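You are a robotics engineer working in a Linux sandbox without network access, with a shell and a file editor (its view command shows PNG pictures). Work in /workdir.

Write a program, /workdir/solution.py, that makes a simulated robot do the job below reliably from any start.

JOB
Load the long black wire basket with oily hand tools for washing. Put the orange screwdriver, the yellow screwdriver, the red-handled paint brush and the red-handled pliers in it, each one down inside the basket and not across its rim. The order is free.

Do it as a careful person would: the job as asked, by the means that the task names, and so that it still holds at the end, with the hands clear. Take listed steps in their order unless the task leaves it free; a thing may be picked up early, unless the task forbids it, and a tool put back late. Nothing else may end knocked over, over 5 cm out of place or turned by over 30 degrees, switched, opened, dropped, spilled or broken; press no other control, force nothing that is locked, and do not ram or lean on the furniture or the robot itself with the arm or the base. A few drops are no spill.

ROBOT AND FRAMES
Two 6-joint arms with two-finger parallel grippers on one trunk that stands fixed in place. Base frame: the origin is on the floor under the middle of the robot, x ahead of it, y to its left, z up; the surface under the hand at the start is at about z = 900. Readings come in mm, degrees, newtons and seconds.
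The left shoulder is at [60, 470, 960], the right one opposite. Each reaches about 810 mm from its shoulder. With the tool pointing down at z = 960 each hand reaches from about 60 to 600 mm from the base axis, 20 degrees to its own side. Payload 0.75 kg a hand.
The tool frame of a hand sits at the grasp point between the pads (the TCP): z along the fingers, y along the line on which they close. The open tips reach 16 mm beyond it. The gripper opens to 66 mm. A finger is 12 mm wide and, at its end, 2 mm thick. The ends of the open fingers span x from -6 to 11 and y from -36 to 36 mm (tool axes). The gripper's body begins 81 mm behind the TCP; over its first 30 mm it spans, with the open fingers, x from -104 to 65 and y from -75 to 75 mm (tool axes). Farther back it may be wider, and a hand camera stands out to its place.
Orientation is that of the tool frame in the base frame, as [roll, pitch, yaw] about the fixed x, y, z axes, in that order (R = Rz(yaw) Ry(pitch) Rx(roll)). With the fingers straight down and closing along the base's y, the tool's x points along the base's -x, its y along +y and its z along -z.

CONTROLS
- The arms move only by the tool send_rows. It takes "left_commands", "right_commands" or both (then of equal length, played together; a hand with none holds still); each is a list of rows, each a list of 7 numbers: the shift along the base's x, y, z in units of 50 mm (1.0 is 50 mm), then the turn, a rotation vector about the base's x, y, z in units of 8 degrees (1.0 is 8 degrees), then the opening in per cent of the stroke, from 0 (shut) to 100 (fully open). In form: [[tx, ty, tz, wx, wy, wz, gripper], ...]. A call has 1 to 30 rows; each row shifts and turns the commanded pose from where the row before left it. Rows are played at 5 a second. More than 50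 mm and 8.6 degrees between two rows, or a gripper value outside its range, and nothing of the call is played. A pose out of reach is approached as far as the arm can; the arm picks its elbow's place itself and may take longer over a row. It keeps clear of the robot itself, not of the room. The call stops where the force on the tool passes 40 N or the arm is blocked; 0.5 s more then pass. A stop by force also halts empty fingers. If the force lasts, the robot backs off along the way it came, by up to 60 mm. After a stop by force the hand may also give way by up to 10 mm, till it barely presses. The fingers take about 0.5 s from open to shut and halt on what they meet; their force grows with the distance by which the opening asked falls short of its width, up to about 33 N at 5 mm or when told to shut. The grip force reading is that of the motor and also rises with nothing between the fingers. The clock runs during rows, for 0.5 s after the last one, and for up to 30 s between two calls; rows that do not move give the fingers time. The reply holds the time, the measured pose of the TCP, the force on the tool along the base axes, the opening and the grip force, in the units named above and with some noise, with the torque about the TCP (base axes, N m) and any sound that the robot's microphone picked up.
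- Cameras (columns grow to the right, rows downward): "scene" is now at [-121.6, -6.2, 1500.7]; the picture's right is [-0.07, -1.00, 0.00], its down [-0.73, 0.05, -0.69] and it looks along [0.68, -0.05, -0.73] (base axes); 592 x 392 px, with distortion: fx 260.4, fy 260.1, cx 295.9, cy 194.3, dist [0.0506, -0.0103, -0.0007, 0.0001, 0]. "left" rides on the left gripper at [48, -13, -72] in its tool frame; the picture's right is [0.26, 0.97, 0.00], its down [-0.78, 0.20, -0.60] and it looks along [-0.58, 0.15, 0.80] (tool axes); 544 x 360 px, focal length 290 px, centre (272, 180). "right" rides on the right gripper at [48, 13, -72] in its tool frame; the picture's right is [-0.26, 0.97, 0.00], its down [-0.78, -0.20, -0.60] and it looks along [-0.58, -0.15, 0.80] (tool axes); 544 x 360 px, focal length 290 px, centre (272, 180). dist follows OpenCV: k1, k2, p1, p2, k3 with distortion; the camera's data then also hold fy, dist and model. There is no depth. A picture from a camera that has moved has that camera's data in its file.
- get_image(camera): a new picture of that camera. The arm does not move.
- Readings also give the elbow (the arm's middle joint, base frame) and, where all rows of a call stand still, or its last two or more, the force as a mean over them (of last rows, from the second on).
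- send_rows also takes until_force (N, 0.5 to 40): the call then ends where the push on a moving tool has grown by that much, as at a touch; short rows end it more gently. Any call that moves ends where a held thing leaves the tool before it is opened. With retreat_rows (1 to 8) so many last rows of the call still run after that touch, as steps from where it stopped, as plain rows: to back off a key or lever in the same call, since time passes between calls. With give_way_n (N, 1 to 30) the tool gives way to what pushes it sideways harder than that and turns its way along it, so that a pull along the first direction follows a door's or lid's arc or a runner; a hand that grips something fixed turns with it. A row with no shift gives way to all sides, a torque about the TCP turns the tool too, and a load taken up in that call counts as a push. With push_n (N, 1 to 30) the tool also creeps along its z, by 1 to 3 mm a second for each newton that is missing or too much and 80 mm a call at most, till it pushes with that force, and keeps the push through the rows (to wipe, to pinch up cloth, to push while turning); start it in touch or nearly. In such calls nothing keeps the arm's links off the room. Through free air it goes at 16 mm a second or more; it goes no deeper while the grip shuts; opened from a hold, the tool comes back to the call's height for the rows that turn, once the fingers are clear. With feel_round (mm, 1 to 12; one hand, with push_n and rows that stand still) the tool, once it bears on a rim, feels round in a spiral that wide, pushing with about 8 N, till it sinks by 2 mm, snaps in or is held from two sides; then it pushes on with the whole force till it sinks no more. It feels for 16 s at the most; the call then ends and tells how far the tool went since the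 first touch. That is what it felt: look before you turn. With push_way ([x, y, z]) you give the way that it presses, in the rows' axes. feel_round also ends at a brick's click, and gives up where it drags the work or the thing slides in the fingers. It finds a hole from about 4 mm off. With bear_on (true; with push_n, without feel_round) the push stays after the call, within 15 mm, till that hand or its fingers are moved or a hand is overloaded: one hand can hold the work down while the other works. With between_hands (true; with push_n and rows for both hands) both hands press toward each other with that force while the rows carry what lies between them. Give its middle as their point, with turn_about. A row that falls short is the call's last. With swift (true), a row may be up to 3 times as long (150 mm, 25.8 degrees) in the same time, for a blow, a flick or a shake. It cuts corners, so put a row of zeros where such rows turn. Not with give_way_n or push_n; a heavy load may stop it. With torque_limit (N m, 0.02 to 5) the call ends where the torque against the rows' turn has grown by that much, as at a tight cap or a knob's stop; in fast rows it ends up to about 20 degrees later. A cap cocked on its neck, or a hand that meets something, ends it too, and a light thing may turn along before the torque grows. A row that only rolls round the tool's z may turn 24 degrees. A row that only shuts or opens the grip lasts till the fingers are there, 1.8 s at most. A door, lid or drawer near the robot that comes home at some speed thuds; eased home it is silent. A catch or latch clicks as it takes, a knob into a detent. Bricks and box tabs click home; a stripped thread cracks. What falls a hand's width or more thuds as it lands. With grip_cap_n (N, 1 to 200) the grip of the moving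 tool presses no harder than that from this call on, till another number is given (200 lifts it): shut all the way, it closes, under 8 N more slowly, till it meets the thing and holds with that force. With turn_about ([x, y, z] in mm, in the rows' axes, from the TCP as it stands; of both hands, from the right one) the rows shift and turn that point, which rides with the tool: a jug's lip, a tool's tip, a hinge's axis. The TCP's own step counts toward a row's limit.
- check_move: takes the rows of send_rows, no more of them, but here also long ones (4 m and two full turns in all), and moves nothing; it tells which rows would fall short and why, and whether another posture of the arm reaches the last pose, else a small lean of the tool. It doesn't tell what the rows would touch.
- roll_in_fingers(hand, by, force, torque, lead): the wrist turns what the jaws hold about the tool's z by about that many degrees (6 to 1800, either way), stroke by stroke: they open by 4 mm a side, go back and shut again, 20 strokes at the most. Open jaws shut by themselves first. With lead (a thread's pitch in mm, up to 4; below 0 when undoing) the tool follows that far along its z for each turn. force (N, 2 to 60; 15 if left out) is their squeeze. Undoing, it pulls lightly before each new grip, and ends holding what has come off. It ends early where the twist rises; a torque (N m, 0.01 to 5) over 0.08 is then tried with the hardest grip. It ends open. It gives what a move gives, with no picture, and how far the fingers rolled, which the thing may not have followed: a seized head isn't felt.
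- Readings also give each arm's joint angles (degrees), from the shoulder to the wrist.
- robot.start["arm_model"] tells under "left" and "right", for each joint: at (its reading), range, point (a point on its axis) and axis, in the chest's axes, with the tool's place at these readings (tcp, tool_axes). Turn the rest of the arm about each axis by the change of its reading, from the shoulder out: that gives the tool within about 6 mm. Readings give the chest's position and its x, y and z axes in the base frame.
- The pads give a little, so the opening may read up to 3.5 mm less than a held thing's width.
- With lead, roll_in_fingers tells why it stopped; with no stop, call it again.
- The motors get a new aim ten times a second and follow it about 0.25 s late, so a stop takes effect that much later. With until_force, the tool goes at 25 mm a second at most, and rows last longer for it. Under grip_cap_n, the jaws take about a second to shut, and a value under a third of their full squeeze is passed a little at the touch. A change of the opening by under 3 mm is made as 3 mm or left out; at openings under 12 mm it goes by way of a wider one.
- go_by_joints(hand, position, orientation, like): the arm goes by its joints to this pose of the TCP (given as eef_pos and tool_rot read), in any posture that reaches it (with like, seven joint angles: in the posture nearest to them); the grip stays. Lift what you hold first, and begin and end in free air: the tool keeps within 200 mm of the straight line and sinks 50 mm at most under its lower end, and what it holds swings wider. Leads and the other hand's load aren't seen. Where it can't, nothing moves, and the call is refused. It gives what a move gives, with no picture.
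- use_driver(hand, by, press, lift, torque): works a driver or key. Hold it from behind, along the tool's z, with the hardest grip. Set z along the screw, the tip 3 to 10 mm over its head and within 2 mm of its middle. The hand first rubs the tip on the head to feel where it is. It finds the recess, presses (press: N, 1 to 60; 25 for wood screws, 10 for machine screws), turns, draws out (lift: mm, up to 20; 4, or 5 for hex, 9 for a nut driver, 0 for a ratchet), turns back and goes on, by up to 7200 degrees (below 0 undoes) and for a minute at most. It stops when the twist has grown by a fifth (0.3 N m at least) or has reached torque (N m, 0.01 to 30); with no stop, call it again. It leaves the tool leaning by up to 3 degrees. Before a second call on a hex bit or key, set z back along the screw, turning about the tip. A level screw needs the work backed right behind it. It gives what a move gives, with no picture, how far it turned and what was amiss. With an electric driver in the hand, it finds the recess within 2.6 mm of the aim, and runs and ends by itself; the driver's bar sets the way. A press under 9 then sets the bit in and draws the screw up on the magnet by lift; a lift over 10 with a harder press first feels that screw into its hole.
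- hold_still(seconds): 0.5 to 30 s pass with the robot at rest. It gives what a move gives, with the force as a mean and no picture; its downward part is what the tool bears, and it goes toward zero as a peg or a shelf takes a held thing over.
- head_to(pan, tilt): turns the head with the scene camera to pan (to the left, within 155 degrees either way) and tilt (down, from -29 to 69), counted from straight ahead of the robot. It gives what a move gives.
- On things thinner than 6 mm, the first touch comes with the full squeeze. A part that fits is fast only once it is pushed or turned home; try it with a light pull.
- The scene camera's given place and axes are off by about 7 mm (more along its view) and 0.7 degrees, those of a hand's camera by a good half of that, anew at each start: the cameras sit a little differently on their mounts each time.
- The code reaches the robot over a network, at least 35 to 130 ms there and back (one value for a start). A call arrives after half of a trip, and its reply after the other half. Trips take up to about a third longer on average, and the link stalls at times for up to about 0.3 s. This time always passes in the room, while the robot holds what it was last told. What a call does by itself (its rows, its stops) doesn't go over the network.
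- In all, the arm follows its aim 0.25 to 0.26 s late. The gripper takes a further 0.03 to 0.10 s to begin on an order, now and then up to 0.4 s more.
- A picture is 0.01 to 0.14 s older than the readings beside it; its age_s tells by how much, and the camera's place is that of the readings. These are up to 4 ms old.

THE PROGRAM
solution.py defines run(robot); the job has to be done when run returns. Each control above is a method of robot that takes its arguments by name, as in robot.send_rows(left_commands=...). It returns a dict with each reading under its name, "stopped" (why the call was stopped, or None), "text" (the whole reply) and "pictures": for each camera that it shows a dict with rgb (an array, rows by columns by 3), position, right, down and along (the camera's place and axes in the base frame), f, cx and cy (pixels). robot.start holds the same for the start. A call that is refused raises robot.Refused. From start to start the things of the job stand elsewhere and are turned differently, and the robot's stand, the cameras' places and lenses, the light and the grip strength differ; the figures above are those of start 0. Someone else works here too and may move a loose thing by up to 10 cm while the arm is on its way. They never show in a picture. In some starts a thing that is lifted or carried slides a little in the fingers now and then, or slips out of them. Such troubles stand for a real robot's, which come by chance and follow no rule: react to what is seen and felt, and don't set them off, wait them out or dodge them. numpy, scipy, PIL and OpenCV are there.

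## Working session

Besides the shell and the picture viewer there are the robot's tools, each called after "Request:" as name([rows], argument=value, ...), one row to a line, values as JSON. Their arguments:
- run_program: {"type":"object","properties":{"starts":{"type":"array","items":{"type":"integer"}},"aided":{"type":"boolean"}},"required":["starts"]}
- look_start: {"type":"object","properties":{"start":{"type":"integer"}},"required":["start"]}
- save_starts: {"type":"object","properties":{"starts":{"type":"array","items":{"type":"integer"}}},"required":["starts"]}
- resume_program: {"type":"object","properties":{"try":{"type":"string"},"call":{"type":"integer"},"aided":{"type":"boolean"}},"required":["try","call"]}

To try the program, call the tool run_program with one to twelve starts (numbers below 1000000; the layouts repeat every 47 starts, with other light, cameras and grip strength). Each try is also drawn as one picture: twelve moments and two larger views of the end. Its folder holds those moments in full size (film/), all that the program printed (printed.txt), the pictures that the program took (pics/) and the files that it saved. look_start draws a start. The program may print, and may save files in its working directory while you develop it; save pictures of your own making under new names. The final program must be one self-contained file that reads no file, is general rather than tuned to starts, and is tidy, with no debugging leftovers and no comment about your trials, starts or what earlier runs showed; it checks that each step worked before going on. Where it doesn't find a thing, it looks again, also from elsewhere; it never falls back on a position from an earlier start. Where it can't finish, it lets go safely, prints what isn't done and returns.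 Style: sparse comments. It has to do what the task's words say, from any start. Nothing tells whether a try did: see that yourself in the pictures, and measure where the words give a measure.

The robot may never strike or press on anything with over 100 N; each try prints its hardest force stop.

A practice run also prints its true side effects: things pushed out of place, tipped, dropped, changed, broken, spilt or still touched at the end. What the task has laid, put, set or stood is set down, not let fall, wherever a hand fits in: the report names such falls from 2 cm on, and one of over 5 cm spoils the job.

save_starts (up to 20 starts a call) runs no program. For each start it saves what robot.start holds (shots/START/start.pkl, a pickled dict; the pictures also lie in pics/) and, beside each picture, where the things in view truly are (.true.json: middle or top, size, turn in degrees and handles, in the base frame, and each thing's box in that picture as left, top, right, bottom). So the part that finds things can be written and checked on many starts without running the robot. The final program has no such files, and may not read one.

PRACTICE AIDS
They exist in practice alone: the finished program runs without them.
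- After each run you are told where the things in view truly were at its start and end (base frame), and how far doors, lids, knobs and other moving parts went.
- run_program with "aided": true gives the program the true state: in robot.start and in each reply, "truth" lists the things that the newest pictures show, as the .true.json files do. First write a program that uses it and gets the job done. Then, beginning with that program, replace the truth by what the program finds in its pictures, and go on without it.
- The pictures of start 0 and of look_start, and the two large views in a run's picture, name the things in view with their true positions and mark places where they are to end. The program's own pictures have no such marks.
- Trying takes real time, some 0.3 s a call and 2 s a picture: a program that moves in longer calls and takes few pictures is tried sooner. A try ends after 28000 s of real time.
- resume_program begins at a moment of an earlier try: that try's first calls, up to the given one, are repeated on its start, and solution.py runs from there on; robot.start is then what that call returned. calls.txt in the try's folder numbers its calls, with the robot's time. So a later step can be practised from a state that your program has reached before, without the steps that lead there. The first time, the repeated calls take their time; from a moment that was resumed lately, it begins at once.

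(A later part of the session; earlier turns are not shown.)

Request:
run_program(starts=[70,73,76,77,78,79,80,81,82,94,96,117], aided=true)

```text
start 70: the program ran to its end; ended at 433 s after 301 calls; force stops 0; side effects: none; picture: runs/029_start70/film.png
truly, at the start (base frame, mm): orange screwdriver middle [313.0, -87.0, 920.0], turned 86.0 degrees; yellow screwdriver middle [350.0, -427.0, 913.0], turned -88.0 degrees; paint brush middle [294.0, 283.0, 908.0], turned -119.0 degrees; ring pliers middle [590.0, -532.0, 906.0], turned 117.0 degrees; mesh basket middle [445.0, -130.0, 972.0], turned -90.0 degrees; hex key middle [404.0, -484.0, 902.0], turned -175.0 degrees; pump hub bush middle [600.0, 690.0, 945.0], slid to 0.0 (shut 0.0, open 15.0); pump hub middle [600.0, 690.0, 920.0], turned -90.0 degrees; funnel middle [580.0, 190.0, 962.0], turned -90.0 degrees
truly, at the end (base frame, mm): orange screwdriver middle [435.0, -115.0, 921.0], turned 98.0 degrees; yellow screwdriver middle [476.0, -213.0, 966.0], turned 79.0 degrees; paint brush middle [468.0, -108.0, 912.0], turned 96.0 degrees; ring pliers middle [417.0, -97.0, 927.0], turned -8.0 degrees; shift solenoid middle [472.0, -710.0, 1011.0], turned -158.0 degrees; hex key middle [404.0, -484.0, 902.0], turned -175.0 degrees; shift solenoid middle [486.0, -742.0, 1011.0], turned -158.0 degrees; shift solenoid middle [496.0, -770.0, 1011.0], turned -158.0 degrees; clutch drum middle [421.0, -809.0, 940.0], turned -90.0 degrees; valve body middle [454.0, -825.0, 1010.0], turned -158.0 degrees; shift solenoid middle [506.0, -801.0, 1011.0], turned -158.0 degrees; shift solenoid middle [518.0, -832.0, 1011.0], turned -158.0 degrees
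truly, parts that move: pump hub bush slides from 0 (shut) to 15 (open) mm: 0 at the start, 0 to 0 on the way, 0 at the end; pliers handle turns from 0 (shut) to 24 (open) degrees: -0 at the start, -0 to 4.3 on the way, 4.3 at the end; bath start key slides from 0 (shut) to 2 (open) mm: -0 at the start, -0 to -0 on the way, -0 at the end; bath heat key slides from 0 (shut) to 2 (open) mm: -0 at the start, -0 to -0 on the way, -0 at the end; tester on key slides from 0 (shut) to 2 (open) mm: -0 at the start, -0 to -0 on the way, -0 at the end; test key slides from 0 (shut) to 2 (open) mm: -0 at the start, -0 to -0 on the way, -0 at the end
paint brush: it is no longer under the hand
All four tools are in the basket.

start 73: the program ran to its end; ended at 569 s after 429 calls; force stops 1, the hardest at 40 N; side effects: none; picture: runs/029_start73/film.png
truly, at the start (base frame, mm): orange screwdriver middle [290.0, -40.0, 920.0], turned 100.0 degrees; yellow screwdriver middle [280.0, -350.0, 913.0], turned 107.0 degrees; paint brush middle [315.0, 283.0, 908.0], turned 107.0 degrees; ring pliers middle [595.0, -458.0, 906.0], turned -86.0 degrees; mesh basket middle [436.0, -129.0, 972.0], turned -90.0 degrees; hex key middle [404.0, -434.0, 902.0], turned -175.0 degrees; funnel middle [580.0, 240.0, 962.0], turned -90.0 degrees
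truly, at the end (base frame, mm): orange screwdriver middle [475.0, -141.0, 920.0], turned 83.0 degrees; yellow screwdriver middle [397.0, -142.0, 911.0], turned 93.0 degrees; paint brush middle [424.0, -102.0, 912.0], turned 91.0 degrees; ring pliers middle [452.0, -184.0, 941.0], turned 116.0 degrees; shift solenoid middle [472.0, -660.0, 1011.0], turned -158.0 degrees; shift solenoid middle [486.0, -692.0, 1011.0], turned -158.0 degrees; valve body middle [454.0, -775.0, 1010.0], turned -158.0 degrees; shift solenoid middle [496.0, -720.0, 1011.0], turned -158.0 degrees; clutch drum middle [421.0, -759.0, 940.0], turned -90.0 degrees; hex key middle [404.0, -434.0, 902.0], turned -175.0 degrees; shift solenoid middle [506.0, -751.0, 1011.0], turned -158.0 degrees; shift solenoid middle [518.0, -782.0, 1011.0], turned -158.0 degrees
truly, parts that move: pliers handle turns from 0 (shut) to 24 (open) degrees: -0 at the start, -0 to 11.4 on the way, 11.4 at the end; tester on key slides from 0 (shut) to 2 (open) mm: -0 at the start, -0 to -0 on the way, -0 at the end; test key slides from 0 (shut) to 2 (open) mm: -0 at the start, -0 to -0 on the way, -0 at the end; pump hub bush slides from 0 (shut) to 15 (open) mm: 0 at the start, 0 to 0 on the way, 0 at the end
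pliers: stopped in row 11 (right hand): the held thing left the tool; the commanded pose is now the measured one
pliers: stopped in row 6 (right hand): the held thing left the tool; the commanded pose is now the measured one
pliers: stopped in row 11 (right hand): the held thing left the tool; the commanded pose is now the measured one
pliers: stopped in row 8 (right hand): the held thing left the tool; the commanded pose is now the measured one
All four tools are in the basket.

start 76: the program ran to its end; ended at 515 s after 356 calls; force stops 0; side effects: none; picture: runs/029_start76/film.png
truly, at the start (base frame, mm): orange screwdriver middle [307.0, 126.0, 920.0], turned -81.0 degrees; mesh basket top [445.0, -30.0, 905.0], turned -90.0 degrees; yellow screwdriver middle [333.0, -310.0, 913.0], turned -175.0 degrees; paint brush middle [344.0, 335.0, 908.0], turned 177.0 degrees; ring pliers middle [554.0, -478.0, 906.0], turned -106.0 degrees; shift solenoid middle [472.0, -610.0, 1011.0], turned -158.0 degrees; hex key middle [404.0, -384.0, 902.0], turned -175.0 degrees; shift solenoid middle [486.0, -642.0, 1011.0], turned -158.0 degrees; shift solenoid middle [496.0, -670.0, 1011.0], turned -158.0 degrees; pliers handle middle [528.0, -521.0, 906.0], turned to -0.0 degrees (shut 0.0, open 24.0); valve body middle [454.0, -725.0, 1010.0], turned -158.0 degrees; shift solenoid middle [506.0, -701.0, 1011.0], turned -158.0 degrees; clutch drum middle [421.0, -709.0, 940.0], turned -90.0 degrees; shift solenoid middle [518.0, -732.0, 1011.0], turned -158.0 degrees; funnel middle [580.0, 290.0, 962.0], turned -90.0 degrees
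truly, at the end (base frame, mm): orange screwdriver middle [435.0, 7.0, 912.0], turned -106.0 degrees; mesh basket top [447.0, -30.0, 905.0], turned -90.0 degrees; yellow screwdriver middle [486.0, -60.0, 911.0], turned 86.0 degrees; paint brush middle [427.0, -3.0, 935.0], turned 90.0 degrees; ring pliers middle [450.0, -10.0, 936.0], turned 29.0 degrees; shift solenoid middle [472.0, -610.0, 1011.0], turned -158.0 degrees; shift solenoid middle [486.0, -642.0, 1011.0], turned -158.0 degrees; valve body middle [454.0, -725.0, 1010.0], turned -158.0 degrees; clutch drum middle [421.0, -709.0, 940.0], turned -90.0 degrees; shift solenoid middle [496.0, -670.0, 1011.0], turned -158.0 degrees; shift solenoid middle [506.0, -701.0, 1011.0], turned -158.0 degrees; shift solenoid middle [518.0, -732.0, 1011.0], turned -158.0 degrees; shift solenoid middle [536.0, -788.0, 1011.0], turned -158.0 degrees
truly, parts that move: pliers handle turns from 0 (shut) to 24 (open) degrees: -0 at the start, -0 to 2.1 on the way, 2.1 at the end; tester on key slides from 0 (shut) to 2 (open) mm: -0 at the start, -0 to -0 on the way, -0 at the end; test key slides from 0 (shut) to 2 (open) mm: -0 at the start, -0 to -0 on the way, -0 at the end; pump hub bush slides from 0 (shut) to 15 (open) mm: 0 at the start, 0 to 0 on the way, 0 at the end; bath heat key slides from 0 (shut) to 2 (open) mm: -0 at the start, -0 to -0 on the way, -0 at the end; bath start key slides from 0 (shut) to 2 (open) mm: -0 at the start, -0 to -0 on the way, -0 at the end; probe arm turns from -9 (shut) to 106 (open) degrees: 106 at the start, 106 to 106 on the way, 106 at the end
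orange screwdriver: stopped in row 1 (left hand): the held thing left the tool; the commanded pose is now the measured one
paint brush: stopped in row 11 (left hand): the held thing left the tool; the commanded pose is now the measured one
All four tools are in the basket.

start 77: the program ran to its end; ended at 475 s after 279 calls; force stops 1, the hardest at 40 N; side effects: mesh basket was pushed out of place; dish was pushed out of place; picture: runs/029_start77/film.png
truly, at the start (base frame, mm): orange screwdriver middle [290.0, -76.0, 920.0], turned -63.0 degrees; mesh basket top [442.0, -92.0, 905.0], turned 92.0 degrees; yellow screwdriver middle [302.0, -340.0, 913.0], turned -92.0 degrees; paint brush middle [292.0, 191.0, 908.0], turned -101.0 degrees; ring pliers middle [523.0, -507.0, 906.0], turned 109.0 degrees; hex key middle [404.0, -434.0, 902.0], turned -175.0 degrees; mesh basket middle [442.0, -92.0, 972.0], turned 92.0 degrees; pliers handle middle [520.0, -457.0, 906.0], turned to -0.0 degrees (shut 0.0, open 24.0); funnel middle [580.0, 240.0, 962.0], turned -90.0 degrees; shift solenoid middle [472.0, -660.0, 1011.0], turned -158.0 degrees
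truly, at the end (base frame, mm): orange screwdriver middle [538.0, -91.0, 924.0], turned -43.0 degrees; mesh basket top [541.0, -97.0, 905.0], turned 134.0 degrees; yellow screwdriver middle [482.0, -272.0, 910.0], turned -95.0 degrees; paint brush middle [524.0, -37.0, 927.0], turned -50.0 degrees; ring pliers middle [523.0, -507.0, 906.0], turned 109.0 degrees; shift solenoid middle [472.0, -660.0, 1011.0], turned -158.0 degrees; shift solenoid middle [486.0, -692.0, 1011.0], turned -158.0 degrees; valve body middle [454.0, -775.0, 1010.0], turned -158.0 degrees; shift solenoid middle [496.0, -720.0, 1011.0], turned -158.0 degrees; clutch drum middle [421.0, -759.0, 940.0], turned -90.0 degrees; hex key middle [404.0, -434.0, 902.0], turned -175.0 degrees; shift solenoid middle [506.0, -751.0, 1011.0], turned -158.0 degrees; shift solenoid middle [518.0, -782.0, 1011.0], turned -158.0 degrees; pliers handle middle [520.0, -457.0, 906.0], turned to -0.0 degrees (shut 0.0, open 24.0)
truly, parts that move: pliers handle turns from 0 (shut) to 24 (open) degrees: -0 at the start, -0 to -0 on the way, -0 at the end; test key slides from 0 (shut) to 2 (open) mm: -0 at the start, -0 to 1.5 on the way, 1.5 at the end; bath heat key slides from 0 (shut) to 2 (open) mm: -0 at the start, -0 to -0 on the way, -0 at the end; bath start key slides from 0 (shut) to 2 (open) mm: -0 at the start, -0 to -0 on the way, -0 at the end; tester on key slides from 0 (shut) to 2 (open) mm: -0 at the start, -0 to -0 on the way, -0 at the end; pump hub bush slides from 0 (shut) to 15 (open) mm: 0 at the start, 0 to 0 on the way, 0 at the end
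pliers: it was not seen from above
pliers: stopped in row 8 (right hand): the force on the tool passed its limit at 40 N (the readings are from after the stop); the commanded pose is now the measured one
All four tools are in the basket.

start 78: the program ran to its end; ended at 542 s after 377 calls; force stops 0; side effects: none; picture: runs/029_start78/film.png
truly, at the start (base frame, mm): orange screwdriver middle [386.0, -26.0, 920.0], turned -88.0 degrees; yellow screwdriver middle [306.0, -412.0, 913.0], turned 93.0 degrees; paint brush middle [436.0, 298.0, 908.0], turned -33.0 degrees; ring pliers middle [629.0, -452.0, 906.0], turned 98.0 degrees; hex key middle [454.0, -434.0, 902.0], turned -175.0 degrees; mesh basket middle [495.0, -80.0, 972.0], turned -90.0 degrees
truly, at the end (base frame, mm): orange screwdriver middle [537.0, -37.0, 920.0], turned 83.0 degrees; yellow screwdriver middle [495.0, -144.0, 919.0], turned 88.0 degrees; paint brush middle [499.0, -11.0, 916.0], turned -102.0 degrees; ring pliers middle [478.0, -89.0, 928.0], turned -12.0 degrees; shift solenoid middle [522.0, -660.0, 1011.0], turned -158.0 degrees; shift solenoid middle [536.0, -692.0, 1011.0], turned -158.0 degrees; clutch drum middle [471.0, -759.0, 940.0], turned -90.0 degrees; valve body middle [504.0, -775.0, 1010.0], turned -158.0 degrees; shift solenoid middle [546.0, -720.0, 1011.0], turned -158.0 degrees; hex key middle [454.0, -434.0, 902.0], turned -175.0 degrees; shift solenoid middle [556.0, -751.0, 1011.0], turned -158.0 degrees; shift solenoid middle [568.0, -782.0, 1011.0], turned -158.0 degrees
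truly, parts that move: pliers handle turns from 0 (shut) to 24 (open) degrees: -0 at the start, -0 to 5.3 on the way, 2.3 at the end; bath heat key slides from 0 (shut) to 2 (open) mm: -0 at the start, -0 to -0 on the way, -0 at the end; tester on key slides from 0 (shut) to 2 (open) mm: -0 at the start, -0 to -0 on the way, -0 at the end; test key slides from 0 (shut) to 2 (open) mm: -0 at the start, -0 to -0 on the way, -0 at the end; bath start key slides from 0 (shut) to 2 (open) mm: -0 at the start, -0 to -0 on the way, -0 at the end
orange screwdriver: the bench was not felt
paint brush: it is no longer under the hand
All four tools are in the basket.

start 79: the program ran to its end; ended at 493 s after 342 calls; force stops 1, the hardest at 40 N; side effects: none; picture: runs/029_start79/film.png
truly, at the start (base frame, mm): orange screwdriver middle [296.0, -25.0, 920.0], turned -101.0 degrees; mesh basket top [445.0, -80.0, 905.0], turned -90.0 degrees; yellow screwdriver middle [303.0, -439.0, 913.0], turned 91.0 degrees; paint brush middle [301.0, 292.0, 908.0], turned -49.0 degrees; ring pliers middle [501.0, -463.0, 907.0], turned -154.0 degrees; hex key middle [404.0, -434.0, 902.0], turned -175.0 degrees; pliers handle middle [452.0, -473.0, 908.0], turned to -0.0 degrees (shut 0.0, open 24.0); shift solenoid middle [472.0, -660.0, 1011.0], turned -158.0 degrees; shift solenoid middle [486.0, -692.0, 1011.0], turned -158.0 degrees; shift solenoid middle [496.0, -720.0, 1011.0], turned -158.0 degrees; shift solenoid middle [506.0, -751.0, 1011.0], turned -158.0 degrees; valve body middle [454.0, -775.0, 1010.0], turned -158.0 degrees; clutch drum middle [421.0, -759.0, 940.0], turned -90.0 degrees; shift solenoid middle [518.0, -782.0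, 1011.0], turned -158.0 degrees; funnel middle [580.0, 240.0, 962.0], turned -90.0 degrees
truly, at the end (base frame, mm): orange screwdriver middle [426.0, -66.0, 924.0], turned 95.0 degrees; mesh basket top [445.0, -80.0, 905.0], turned -90.0 degrees; yellow screwdriver middle [485.0, -41.0, 926.0], turned 87.0 degrees; paint brush middle [466.0, -75.0, 912.0], turned 91.0 degrees; ring pliers middle [436.0, -96.0, 944.0], turned -16.0 degrees; shift solenoid middle [472.0, -660.0, 1011.0], turned -158.0 degrees; shift solenoid middle [486.0, -692.0, 1011.0], turned -158.0 degrees; valve body middle [454.0, -775.0, 1010.0], turned -158.0 degrees; shift solenoid middle [496.0, -720.0, 1011.0], turned -158.0 degrees; clutch drum middle [421.0, -759.0, 940.0], turned -90.0 degrees; hex key middle [405.0, -433.0, 902.0], turned -175.0 degrees; shift solenoid middle [506.0, -751.0, 1011.0], turned -158.0 degrees; shift solenoid middle [518.0, -782.0, 1011.0], turned -158.0 degrees
truly, parts that move: pliers handle turns from 0 (shut) to 24 (open) degrees: -0 at the start, -0 to 3.9 on the way, 3.9 at the end; tester on key slides from 0 (shut) to 2 (open) mm: -0 at the start, -0 to -0 on the way, -0 at the end; test key slides from 0 (shut) to 2 (open) mm: -0 at the start, -0 to -0 on the way, -0 at the end; pump hub bush slides from 0 (shut) to 15 (open) mm: 0 at the start, 0 to 0 on the way, 0 at the end
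yellow screwdriver: stopped in row 1 (right hand): the force on the tool passed its limit at 40 N (the readings are from after the stop); the commanded pose is now the measured one
yellow screwdriver: stopped in row 6 (right hand): the held thing left the tool; the commanded pose is now the measured one
All four tools are in the basket.

start 80: the program ran to its end; ended at 596 s after 442 calls; force stops 0; side effects: none; picture: runs/029_start80/film.png
truly, at the start (base frame, mm): orange screwdriver middle [286.0, -31.0, 920.0], turned 103.0 degrees; yellow screwdriver middle [322.0, -320.0, 913.0], turned -148.0 degrees; paint brush middle [379.0, 345.0, 908.0], turned 170.0 degrees; ring pliers middle [573.0, -444.0, 906.0], turned 81.0 degrees; hex key middle [404.0, -434.0, 902.0], turned -175.0 degrees; shift solenoid middle [472.0, -660.0, 1011.0], turned -158.0 degrees; shift solenoid middle [486.0, -692.0, 1011.0], turned -158.0 degrees; shift solenoid middle [496.0, -720.0, 1011.0], turned -158.0 degrees; shift solenoid middle [506.0, -751.0, 1011.0], turned -158.0 degrees; valve body middle [454.0, -775.0, 1010.0], turned -158.0 degrees; clutch drum middle [421.0, -759.0, 940.0], turned -90.0 degrees; pliers handle middle [593.0, -399.0, 906.0], turned to -0.0 degrees (shut 0.0, open 24.0); funnel middle [580.0, 240.0, 962.0], turned -90.0 degrees
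truly, at the end (base frame, mm): orange screwdriver middle [434.0, 18.0, 924.0], turned 81.0 degrees; mesh basket top [425.0, -12.0, 905.0], turned -89.0 degrees; yellow screwdriver middle [468.0, -62.0, 911.0], turned -84.0 degrees; paint brush middle [403.0, 53.0, 912.0], turned 85.0 degrees; ring pliers middle [449.0, -47.0, 931.0], turned -173.0 degrees; shift solenoid middle [472.0, -660.0, 1011.0], turned -158.0 degrees; shift solenoid middle [486.0, -692.0, 1011.0], turned -158.0 degrees; valve body middle [454.0, -775.0, 1010.0], turned -158.0 degrees; clutch drum middle [421.0, -759.0, 940.0], turned -90.0 degrees; shift solenoid middle [496.0, -720.0, 1011.0], turned -158.0 degrees; hex key middle [404.0, -434.0, 902.0], turned -175.0 degrees; shift solenoid middle [506.0, -751.0, 1011.0], turned -158.0 degrees; shift solenoid middle [518.0, -782.0, 1011.0], turned -158.0 degrees
truly, parts that move: pliers handle turns from 0 (shut) to 24 (open) degrees: -0 at the start, -0 to 3.1 on the way, 3.1 at the end; test key slides from 0 (shut) to 2 (open) mm: -0 at the start, -0 to -0 on the way, -0 at the end; tester on key slides from 0 (shut) to 2 (open) mm: -0 at the start, -0 to -0 on the way, -0 at the end; bath heat key slides from 0 (shut) to 2 (open) mm: -0 at the start, -0 to -0 on the way, -0 at the end; bath start key slides from 0 (shut) to 2 (open) mm: -0 at the start, -0 to -0 on the way, -0 at the end; pump hub bush slides from 0 (shut) to 15 (open) mm: 0 at the start, 0 to 0 on the way, 0 at the end
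orange screwdriver: stopped in row 10 (right hand): the held thing left the tool; the commanded pose is now the measured one
paint brush: stopped in row 9 (left hand): the held thing left the tool; the commanded pose is now the measured one
paint brush: stopped in row 5 (left hand): the held thing left the tool; the commanded pose is now the measured one
yellow screwdriver: stopped in row 8 (right hand): the held thing left the tool; the commanded pose is now the measured one
All four tools are in the basket.

start 81: the program ran to its end; ended at 467 s after 323 calls; force stops 0; side effects: none; picture: runs/029_start81/film.png
truly, at the start (base frame, mm): orange screwdriver middle [324.0, -28.0, 920.0], turned -98.0 degrees; mesh basket top [445.0, -130.0, 905.0], turned -90.0 degrees; yellow screwdriver middle [436.0, -409.0, 913.0], turned 175.0 degrees; paint brush middle [361.0, 182.0, 908.0], turned 4.0 degrees; ring pliers middle [667.0, -502.0, 906.0], turned -128.0 degrees; mesh basket middle [445.0, -130.0, 972.0], turned -90.0 degrees; hex key middle [404.0, -484.0, 902.0], turned -175.0 degrees; pump hub bush middle [600.0, 690.0, 945.0], slid to 0.0 (shut 0.0, open 15.0); pump hub middle [600.0, 690.0, 920.0], turned -90.0 degrees; funnel middle [580.0, 190.0, 962.0], turned -90.0 degrees
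truly, at the end (base frame, mm): orange screwdriver middle [409.0, -124.0, 920.0], turned 93.0 degrees; mesh basket top [445.0, -130.0, 905.0], turned -90.0 degrees; yellow screwdriver middle [466.0, -19.0, 982.0], turned 70.0 degrees; paint brush middle [467.0, -104.0, 917.0], turned -96.0 degrees; ring pliers middle [446.0, -134.0, 940.0], turned 6.0 degrees; shift solenoid middle [472.0, -710.0, 1011.0], turned -158.0 degrees; hex key middle [404.0, -484.0, 902.0], turned -175.0 degrees; shift solenoid middle [486.0, -742.0, 1011.0], turned -158.0 degrees; shift solenoid middle [496.0, -770.0, 1011.0], turned -158.0 degrees; valve body middle [454.0, -825.0, 1010.0], turned -158.0 degrees; clutch drum middle [421.0, -809.0, 940.0], turned -90.0 degrees; shift solenoid middle [506.0, -801.0, 1011.0], turned -158.0 degrees; shift solenoid middle [518.0, -832.0, 1011.0], turned -158.0 degrees
truly, parts that move: pump hub bush slides from 0 (shut) to 15 (open) mm: 0 at the start, 0 to 0 on the way, 0 at the end; pliers handle turns from 0 (shut) to 24 (open) degrees: -0 at the start, -0 to 24 on the way, 24 at the end; bath heat key slides from 0 (shut) to 2 (open) mm: -0 at the start, -0 to -0 on the way, -0 at the end; bath start key slides from 0 (shut) to 2 (open) mm: -0 at the start, -0 to -0 on the way, -0 at the end; tester on key slides from 0 (shut) to 2 (open) mm: -0 at the start, -0 to -0 on the way, -0 at the end; test key slides from 0 (shut) to 2 (open) mm: -0 at the start, -0 to -0 on the way, -0 at the end
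orange screwdriver: it is no longer under the hand
All four tools are in the basket.

start 82: the program ran to its end; ended at 1124 s after 694 calls; force stops 1, the hardest at 40 N; side effects: none; picture: runs/029_start82/film.png
truly, at the start (base frame, mm): orange screwdriver middle [270.0, -26.0, 920.0], turned -76.0 degrees; mesh basket top [434.0, -109.0, 905.0], turned -90.0 degrees; yellow screwdriver middle [265.0, -352.0, 913.0], turned -96.0 degrees; paint brush middle [336.0, 275.0, 908.0], turned 152.0 degrees; ring pliers middle [548.0, -510.0, 906.0], turned -75.0 degrees; mesh basket middle [434.0, -109.0, 972.0], turned -90.0 degrees; hex key middle [404.0, -434.0, 902.0], turned -175.0 degrees; funnel middle [580.0, 240.0, 962.0], turned -90.0 degrees
truly, at the end (base frame, mm): orange screwdriver middle [452.0, -99.0, 921.0], turned 104.0 degrees; mesh basket top [471.0, -107.0, 905.0], turned -85.0 degrees; yellow screwdriver middle [505.0, -109.0, 922.0], turned 92.0 degrees; paint brush middle [453.0, -67.0, 930.0], turned 83.0 degrees; ring pliers middle [500.0, -108.0, 920.0], turned -174.0 degrees; shift solenoid middle [472.0, -660.0, 1011.0], turned -158.0 degrees; shift solenoid middle [486.0, -692.0, 1011.0], turned -158.0 degrees; valve body middle [454.0, -775.0, 1010.0], turned -158.0 degrees; clutch drum middle [421.0, -759.0, 940.0], turned -90.0 degrees; shift solenoid middle [496.0, -720.0, 1011.0], turned -158.0 degrees; shift solenoid middle [506.0, -751.0, 1011.0], turned -158.0 degrees; shift solenoid middle [518.0, -782.0, 1011.0], turned -158.0 degrees
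truly, parts that move: pliers handle turns from 0 (shut) to 24 (open) degrees: -0 at the start, -0 to 7.9 on the way, 6.4 at the end; tester on key slides from 0 (shut) to 2 (open) mm: -0 at the start, -0 to -0 on the way, -0 at the end; test key slides from 0 (shut) to 2 (open) mm: -0 at the start, -0 to -0 on the way, -0 at the end; bath heat key slides from 0 (shut) to 2 (open) mm: -0 at the start, -0 to -0 on the way, -0 at the end; bath start key slides from 0 (shut) to 2 (open) mm: -0 at the start, -0 to -0 on the way, -0 at the end
yellow screwdriver: it was not seen from above
yellow screwdriver: the bench was not felt
yellow screwdriver: the bench was not felt
yellow screwdriver: it was not seen from above
yellow screwdriver: it was not seen from above
yellow screwdriver: it was not seen from above
pliers: it is no longer under the hand
pliers: it is no longer under the hand
pliers: stopped in row 5 (right hand): the force on the tool passed its limit at 40 N (the readings are from after the stop); the commanded pose is now the measured one
All four tools are in the basket.

start 94: the program ran to its end; ended at 403 s after 289 calls; force stops 0; side effects: none; picture: runs/029_start94/film.png
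truly, at the start (base frame, mm): orange screwdriver middle [261.0, 33.0, 920.0], turned 96.0 degrees; yellow screwdriver middle [323.0, -393.0, 913.0], turned -100.0 degrees; paint brush middle [426.0, 271.0, 908.0], turned 91.0 degrees; ring pliers middle [599.0, -441.0, 906.0], turned 94.0 degrees; hex key middle [404.0, -434.0, 902.0], turned -175.0 degrees; mesh basket middle [445.0, -80.0, 972.0], turned -90.0 degrees; funnel middle [580.0, 240.0, 962.0], turned -90.0 degrees
truly, at the end (base frame, mm): orange screwdriver middle [443.0, -73.0, 921.0], turned 87.0 degrees; yellow screwdriver middle [485.0, -73.0, 911.0], turned 87.0 degrees; paint brush middle [436.0, -36.0, 931.0], turned 75.0 degrees; ring pliers middle [476.0, -35.0, 929.0], turned -24.0 degrees; shift solenoid middle [472.0, -660.0, 1011.0], turned -158.0 degrees; shift solenoid middle [486.0, -692.0, 1011.0], turned -158.0 degrees; valve body middle [454.0, -775.0, 1010.0], turned -158.0 degrees; clutch drum middle [421.0, -759.0, 940.0], turned -90.0 degrees; shift solenoid middle [496.0, -720.0, 1011.0], turned -158.0 degrees; shift solenoid middle [506.0, -751.0, 1011.0], turned -158.0 degrees; shift solenoid middle [518.0, -782.0, 1011.0], turned -158.0 degrees
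truly, parts that move: pliers handle turns from 0 (shut) to 24 (open) degrees: -0 at the start, -0 to 10 on the way, 10 at the end; tester on key slides from 0 (shut) to 2 (open) mm: -0 at the start, -0 to -0 on the way, -0 at the end; test key slides from 0 (shut) to 2 (open) mm: -0 at the start, -0 to -0 on the way, -0 at the end; pump hub bush slides from 0 (shut) to 15 (open) mm: 0 at the start, 0 to 0 on the way, 0 at the end
All four tools are in the basket.

start 96: the program ran to its end; ended at 509 s after 378 calls; force stops 0; side effects: none; picture: runs/029_start96/film.png
truly, at the start (base frame, mm): orange screwdriver middle [375.0, 94.0, 920.0], turned 97.0 degrees; mesh basket top [495.0, 70.0, 905.0], turned -90.0 degrees; yellow screwdriver middle [329.0, -279.0, 913.0], turned 98.0 degrees; paint brush middle [409.0, 354.0, 908.0], turned 4.0 degrees; ring pliers middle [615.0, -333.0, 906.0], turned 121.0 degrees; shift solenoid middle [522.0, -510.0, 1011.0], turned -158.0 degrees; shift solenoid middle [536.0, -542.0, 1011.0], turned -158.0 degrees; shift solenoid middle [546.0, -570.0, 1011.0], turned -158.0 degrees; valve body middle [504.0, -625.0, 1010.0], turned -158.0 degrees; clutch drum middle [471.0, -609.0, 940.0], turned -90.0 degrees; shift solenoid middle [556.0, -601.0, 1011.0], turned -158.0 degrees; hex key middle [454.0, -284.0, 902.0], turned -175.0 degrees; shift solenoid middle [568.0, -632.0, 1011.0], turned -158.0 degrees; shift solenoid middle [586.0, -688.0, 1011.0], turned -158.0 degrees; funnel middle [630.0, 390.0, 962.0], turned -90.0 degrees; pliers handle middle [601.0, -285.0, 906.0], turned to -0.0 degrees (shut 0.0, open 24.0)
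truly, at the end (base frame, mm): orange screwdriver middle [513.0, 100.0, 921.0], turned 77.0 degrees; mesh basket top [496.0, 71.0, 905.0], turned -90.0 degrees; yellow screwdriver middle [538.0, 41.0, 914.0], turned 85.0 degrees; paint brush middle [511.0, 140.0, 929.0], turned 87.0 degrees; ring pliers middle [520.0, 5.0, 924.0], turned -13.0 degrees; valve body middle [504.0, -625.0, 1010.0], turned -158.0 degrees; clutch drum middle [471.0, -609.0, 940.0], turned -90.0 degrees; shift solenoid middle [522.0, -510.0, 1011.0], turned -158.0 degrees; shift solenoid middle [536.0, -542.0, 1011.0], turned -158.0 degrees; shift solenoid middle [546.0, -570.0, 1011.0], turned -158.0 degrees; shift solenoid middle [556.0, -601.0, 1011.0], turned -158.0 degrees; shift solenoid middle [568.0, -632.0, 1011.0], turned -158.0 degrees; shift solenoid middle [586.0, -688.0, 1011.0], turned -158.0 degrees
truly, parts that move: pliers handle turns from 0 (shut) to 24 (open) degrees: -0 at the start, -0 to 9 on the way, 9 at the end; tester on key slides from 0 (shut) to 2 (open) mm: -0 at the start, -0 to -0 on the way, -0 at the end; test key slides from 0 (shut) to 2 (open) mm: -0 at the start, -0 to -0 on the way, -0 at the end
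paint brush: it is no longer under the hand
pliers: stopped in row 8 (right hand): the held thing left the tool; the commanded pose is now the measured one
All four tools are in the basket.

start 117: the program ran to its end; ended at 486 s after 356 calls; force stops 0; side effects: none; picture: runs/029_start117/film.png
truly, at the start (base frame, mm): orange screwdriver middle [313.0, -87.0, 920.0], turned 86.0 degrees; yellow screwdriver middle [350.0, -427.0, 913.0], turned -88.0 degrees; paint brush middle [294.0, 283.0, 908.0], turned -119.0 degrees; ring pliers middle [590.0, -532.0, 906.0], turned 117.0 degrees; mesh basket middle [445.0, -130.0, 972.0], turned -90.0 degrees; hex key middle [404.0, -484.0, 902.0], turned -175.0 degrees; pump hub bush middle [600.0, 690.0, 945.0], slid to 0.0 (shut 0.0, open 15.0); pump hub middle [600.0, 690.0, 920.0], turned -90.0 degrees; funnel middle [580.0, 190.0, 962.0], turned -90.0 degrees
truly, at the end (base frame, mm): orange screwdriver middle [482.0, -150.0, 917.0], turned 83.0 degrees; yellow screwdriver middle [414.0, -125.0, 908.0], turned -87.0 degrees; paint brush middle [458.0, -61.0, 920.0], turned -101.0 degrees; ring pliers middle [418.0, -125.0, 927.0], turned -5.0 degrees; shift solenoid middle [472.0, -710.0, 1011.0], turned -158.0 degrees; hex key middle [404.0, -484.0, 902.0], turned -175.0 degrees; shift solenoid middle [486.0, -742.0, 1011.0], turned -158.0 degrees; shift solenoid middle [496.0, -770.0, 1011.0], turned -158.0 degrees; clutch drum middle [421.0, -809.0, 940.0], turned -90.0 degrees; valve body middle [454.0, -825.0, 1010.0], turned -158.0 degrees; shift solenoid middle [506.0, -801.0, 1011.0], turned -158.0 degrees; shift solenoid middle [518.0, -832.0, 1011.0], turned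 -158.0 degrees
truly, parts that move: pump hub bush slides from 0 (shut) to 15 (open) mm: 0 at the start, 0 to 0 on the way, 0 at the end; pliers handle turns from 0 (shut) to 24 (open) degrees: -0 at the start, -0 to 3.2 on the way, 3.2 at the end; bath heat key slides from 0 (shut) to 2 (open) mm: -0 at the start, -0 to -0 on the way, -0 at the end; test key slides from 0 (shut) to 2 (open) mm: -0 at the start, -0 to -0 on the way, -0 at the end; tester on key slides from 0 (shut) to 2 (open) mm: -0 at the start, -0 to -0 on the way, -0 at the end; sun gear bush slides from 0 (shut) to 15 (open) mm: 0 at the start, 0 to 0 on the way, 0 at the end; probe arm turns from -9 (shut) to 106 (open) degrees: 106 at the start, 106 to 106 on the way, 106 at the end
orange screwdriver: stopped in row 7 (right hand): the held thing left the tool; the commanded pose is now the measured one
yellow screwdriver: stopped in row 7 (right hand): the held thing left the tool; the commanded pose is now the measured one
All four tools are in the basket.
```

```bash
cd /workdir; sed -n '44,200p' runs/029_start77/notes.txt | cut -c1-210
```

```text
145  211s fit_to_basket [-3.1 -4.9 -6.3  2.7 -0.7 -0.1] [249.5 228.8 137.3 162.3 125.5  63.    0.   41.8] 
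145  211s inspect  B([441. -91.] 1.2 0.54) offset [13.2  1.   0. ] contents [3914, 3960, 0, 4134]
145  211s on_rim - 
145  211s locate - paint brush T([473.0, -36.0, 928.0] yaw -91 tilt 66 z [891.0, 965.0])
147  217s locate S([ 297. -298.  912.] -91 seen 1.00 m 0.75 f 0.65 st 0 sc 1.12) yellow screwdriver T([302.0, -340.0, 913.0] yaw -92 tilt 2 z [898.0, 929.0])
147  217s plan_pick H(right yel t-33 l0 +) S([ 297. -298.  912.] -91 seen 1.00 m 0.75 f 0.65 st 0 sc 1.12)
151  228s sight S([ 307. -307.  912.] -91 seen 1.00 m 0.86 f 0.71 st 0 sc 1.60) 
156  233s sight S([ 307. -305.  913.] -91 seen 1.00 m 0.90 f 0.80 st 0 sc 1.67) 
158  234s sight S([ 307. -304.  913.] -91 seen 1.00 m 0.99 f 0.92 st 0 sc 1.82) 
162  238s sight S([ 307. -303.  913.] -91 seen 1.00 m 0.98 f 0.92 st 0 sc 1.81) 
171  246s touch_down - p[ 307. -296.  918.] op 41.0 g0 F[4.4, 6.4, 8.7] exp 917
172  246s sight S([ 307. -303.  911.] -91 seen 0.90 m 0.94 f 0.85 st 1 sc 1.70) 
175  251s grasp S([ 307. -303.  913.] -91 seen 1.00 m 0.98 f 0.92 st 0 sc 1.81) p[ 306. -295. 1079.] op 16.9 g27 F[-0.2, 0.0, -8.7]
176  251s check_hold  H(right yel t-33 l0 +) m 0.85 op 16.9 p[ 306. -295. 1079.] T([303.0, -340.0, 1074.0] yaw -91 tilt 2 z [1060.0, 1089.0])
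180  256s check_hold  H(right yel t-33 l0 +) m 0.90 op 16.9 p[ 355. -294. 1160.] T([317.0, -312.0, 1142.0] yaw -153 tilt 22 z [1098.0, 1185.0])
180  256s fit_to_basket [-2.5 -4.5 -3.9  0.2  0.8 -2. ] [ 0.   0.  89.5  0.   0.   0.   0.   0. ] 
187  266s check_hold  H(right yel t-33 l0 +) m 0.87 op 16.9 p[ 396. -294. 1105.] T([357.0, -307.0, 1085.0] yaw -160 tilt 22 z [1037.0, 1133.0])
187  266s fit_to_basket [-4.5 -1.7 -4.6  2.2 -1.7  0.1] [143.7   0.  101.8   0.    0.    0.   31.1   0. ] 
193  276s check_hold  H(right yel t-33 l0 +) m 0.89 op 16.6 p[ 388. -216. 1075.] T([350.0, -228.0, 1051.0] yaw -161 tilt 26 z [996.0, 1106.0])
193  276s fit_to_basket [-4.5 -5.8 -3.8  0.   2.  -3.3] [  0.    0.  111.8   0.    7.8   0.    0.    0. ] 
198 BASKET B([496. -88.] 11.1 0.33) None
203  300s check_hold  H(right yel t-33 l0 +) m 0.86 op 16.6 p[ 488. -312. 1140.] T([468.0, -338.0, 1109.0] yaw -128 tilt 47 z [1031.0, 1186.0])
203  300s fit_to_basket [-10.4  -2.6  -5.6   2.1  -1.   -0.8] [79.6  0.   0.  65.1 55.5  0.  58.4  0. ] 
209  310s check_hold  H(right yel t-33 l0 +) m 0.85 op 16.6 p[ 480. -312. 1094.] T([457.0, -339.0, 1065.0] yaw -130 tilt 41 z [993.0, 1137.0])
209  310s fit_to_basket [ 3.4 -3.2 -0.7  2.7  3.7 -1.9] [15.3  0.  89.2  0.   0.   0.  91.9  0. ] 
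214 BASKET B([500. -84.] 16.1 0.38) None
215  319s check_hold  H(right yel t-33 l0 +) m 0.89 op 16.6 p[ 491. -239. 1050.] T([471.0, -264.0, 1018.0] yaw -129 tilt 48 z [938.0, 1097.0])
220  335s check_hold  H(right yel t-33 l0 +) m 0.89 op 16.6 p[ 498. -216. 1122.] T([481.0, -237.0, 1087.0] yaw -130 tilt 50 z [1000.0, 1174.0])
220  335s fit_to_basket [-13.7  -1.7  -7.9   2.3  -0.4  -3. ] [126.1   0.    0.   85.5  99.7   0.    0.    0. ] 
226  345s check_hold  H(right yel t-33 l0 +) m 0.90 op 16.6 p[ 484. -216. 1071.] T([463.0, -239.0, 1039.0] yaw -132 tilt 43 z [959.0, 1118.0])
226  345s fit_to_basket [-8.7 -0.8 -7.   1.4  2.8 -4.6] [59.   0.  90.7  0.  44.2  0.  14.   0. ] 
232  354s check_hold  H(right yel t-33 l0 +) m 0.90 op 16.6 p[ 494. -184. 1035.] T([475.0, -205.0, 1001.0] yaw -132 tilt 48 z [915.0, 1086.0])
232  354s fit_to_basket [ 7.   0.3 -1.1  0.9  6.5 -3.2] [81.1  0.   0.  41.7 23.7  0.  13.8  0. ] 
245  386s put_in - D(c171 [ 552. -226. 1125.]->[ 535. -168. 1023.] z[ 3.  4. -9.]) T([482.0, -272.0, 910.0] yaw -95 tilt 90 z [900.0, 920.0])
252  403s fit_to_basket [-7.6 -6.6 -5.1 -1.  -1.1  7.6] [ 0.   0.  49.3 10.3  0.   0.   0.   0. ] 
252  403s inspect  B([500. -84.] 16.1 0.38) offset [13.2  1.   0. ] contents [1919, 2384, 477, 2575]
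252  403s on_rim - 
252  403s locate - yellow screwdriver T([482.0, -272.0, 910.0] yaw -95 tilt 90 z [900.0, 920.0])
255  412s locate S([ 476. -519.  907.] -144 seen 1.00 m 0.81 f 0.36 st 0 sc 1.08) pliers T([523.0, -507.0, 906.0] yaw 109 tilt 0 z [899.0, 914.0])
255  412s plan_pick H(right pli t-11 l0 + g0) S([ 476. -519.  907.] -144 seen 1.00 m 0.81 f 0.36 st 0 sc 1.08)
260  426s sight - 
  PRINT pliers: it was not seen from above
   STOP call 266 stopped in row 8 (right hand):  at 40 N  [([380.7, -92.9, 914.5], [6.1, 1.4, -1.8], 382)]
  PRINT pliers: stopped in row 8 (right hand): the force on the tool passed its limit at 40 N (the readings are from after the stop); the commanded pose is now the measured one
273  463s fit_to_basket [-1.4 -8.9 -4.1  4.8  1.5  9.5] [55.7 32.4 28.8 65.3 38.9  0.   0.   8.6] 
273  463s inspect  B([499. -81.] 10.1 0.38) offset [13.2  1.   0. ] contents [3026, 5483, 1433, 5856]
273  463s on_rim - 
273  463s locate - pliers T([523.0, -507.0, 906.0] yaw 109 tilt 0 z [899.0, 914.0])
276  467s fit_to_basket [-9.8  3.5 -4.1 -2.  -2.7  2.7] [49.  29.5  0.  60.9 19.6  0.   0.   0. ] 
276  467s inspect  B([499. -81.] 10.1 0.38) offset [13.2  1.   0. ] contents [2823, 5497, 1271, 5932]
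279  475s on_rim - 
279  475s on_rim - 
279  475s on_rim - 
279  475s on_rim - 
  PRINT All four tools are in the basket.
```

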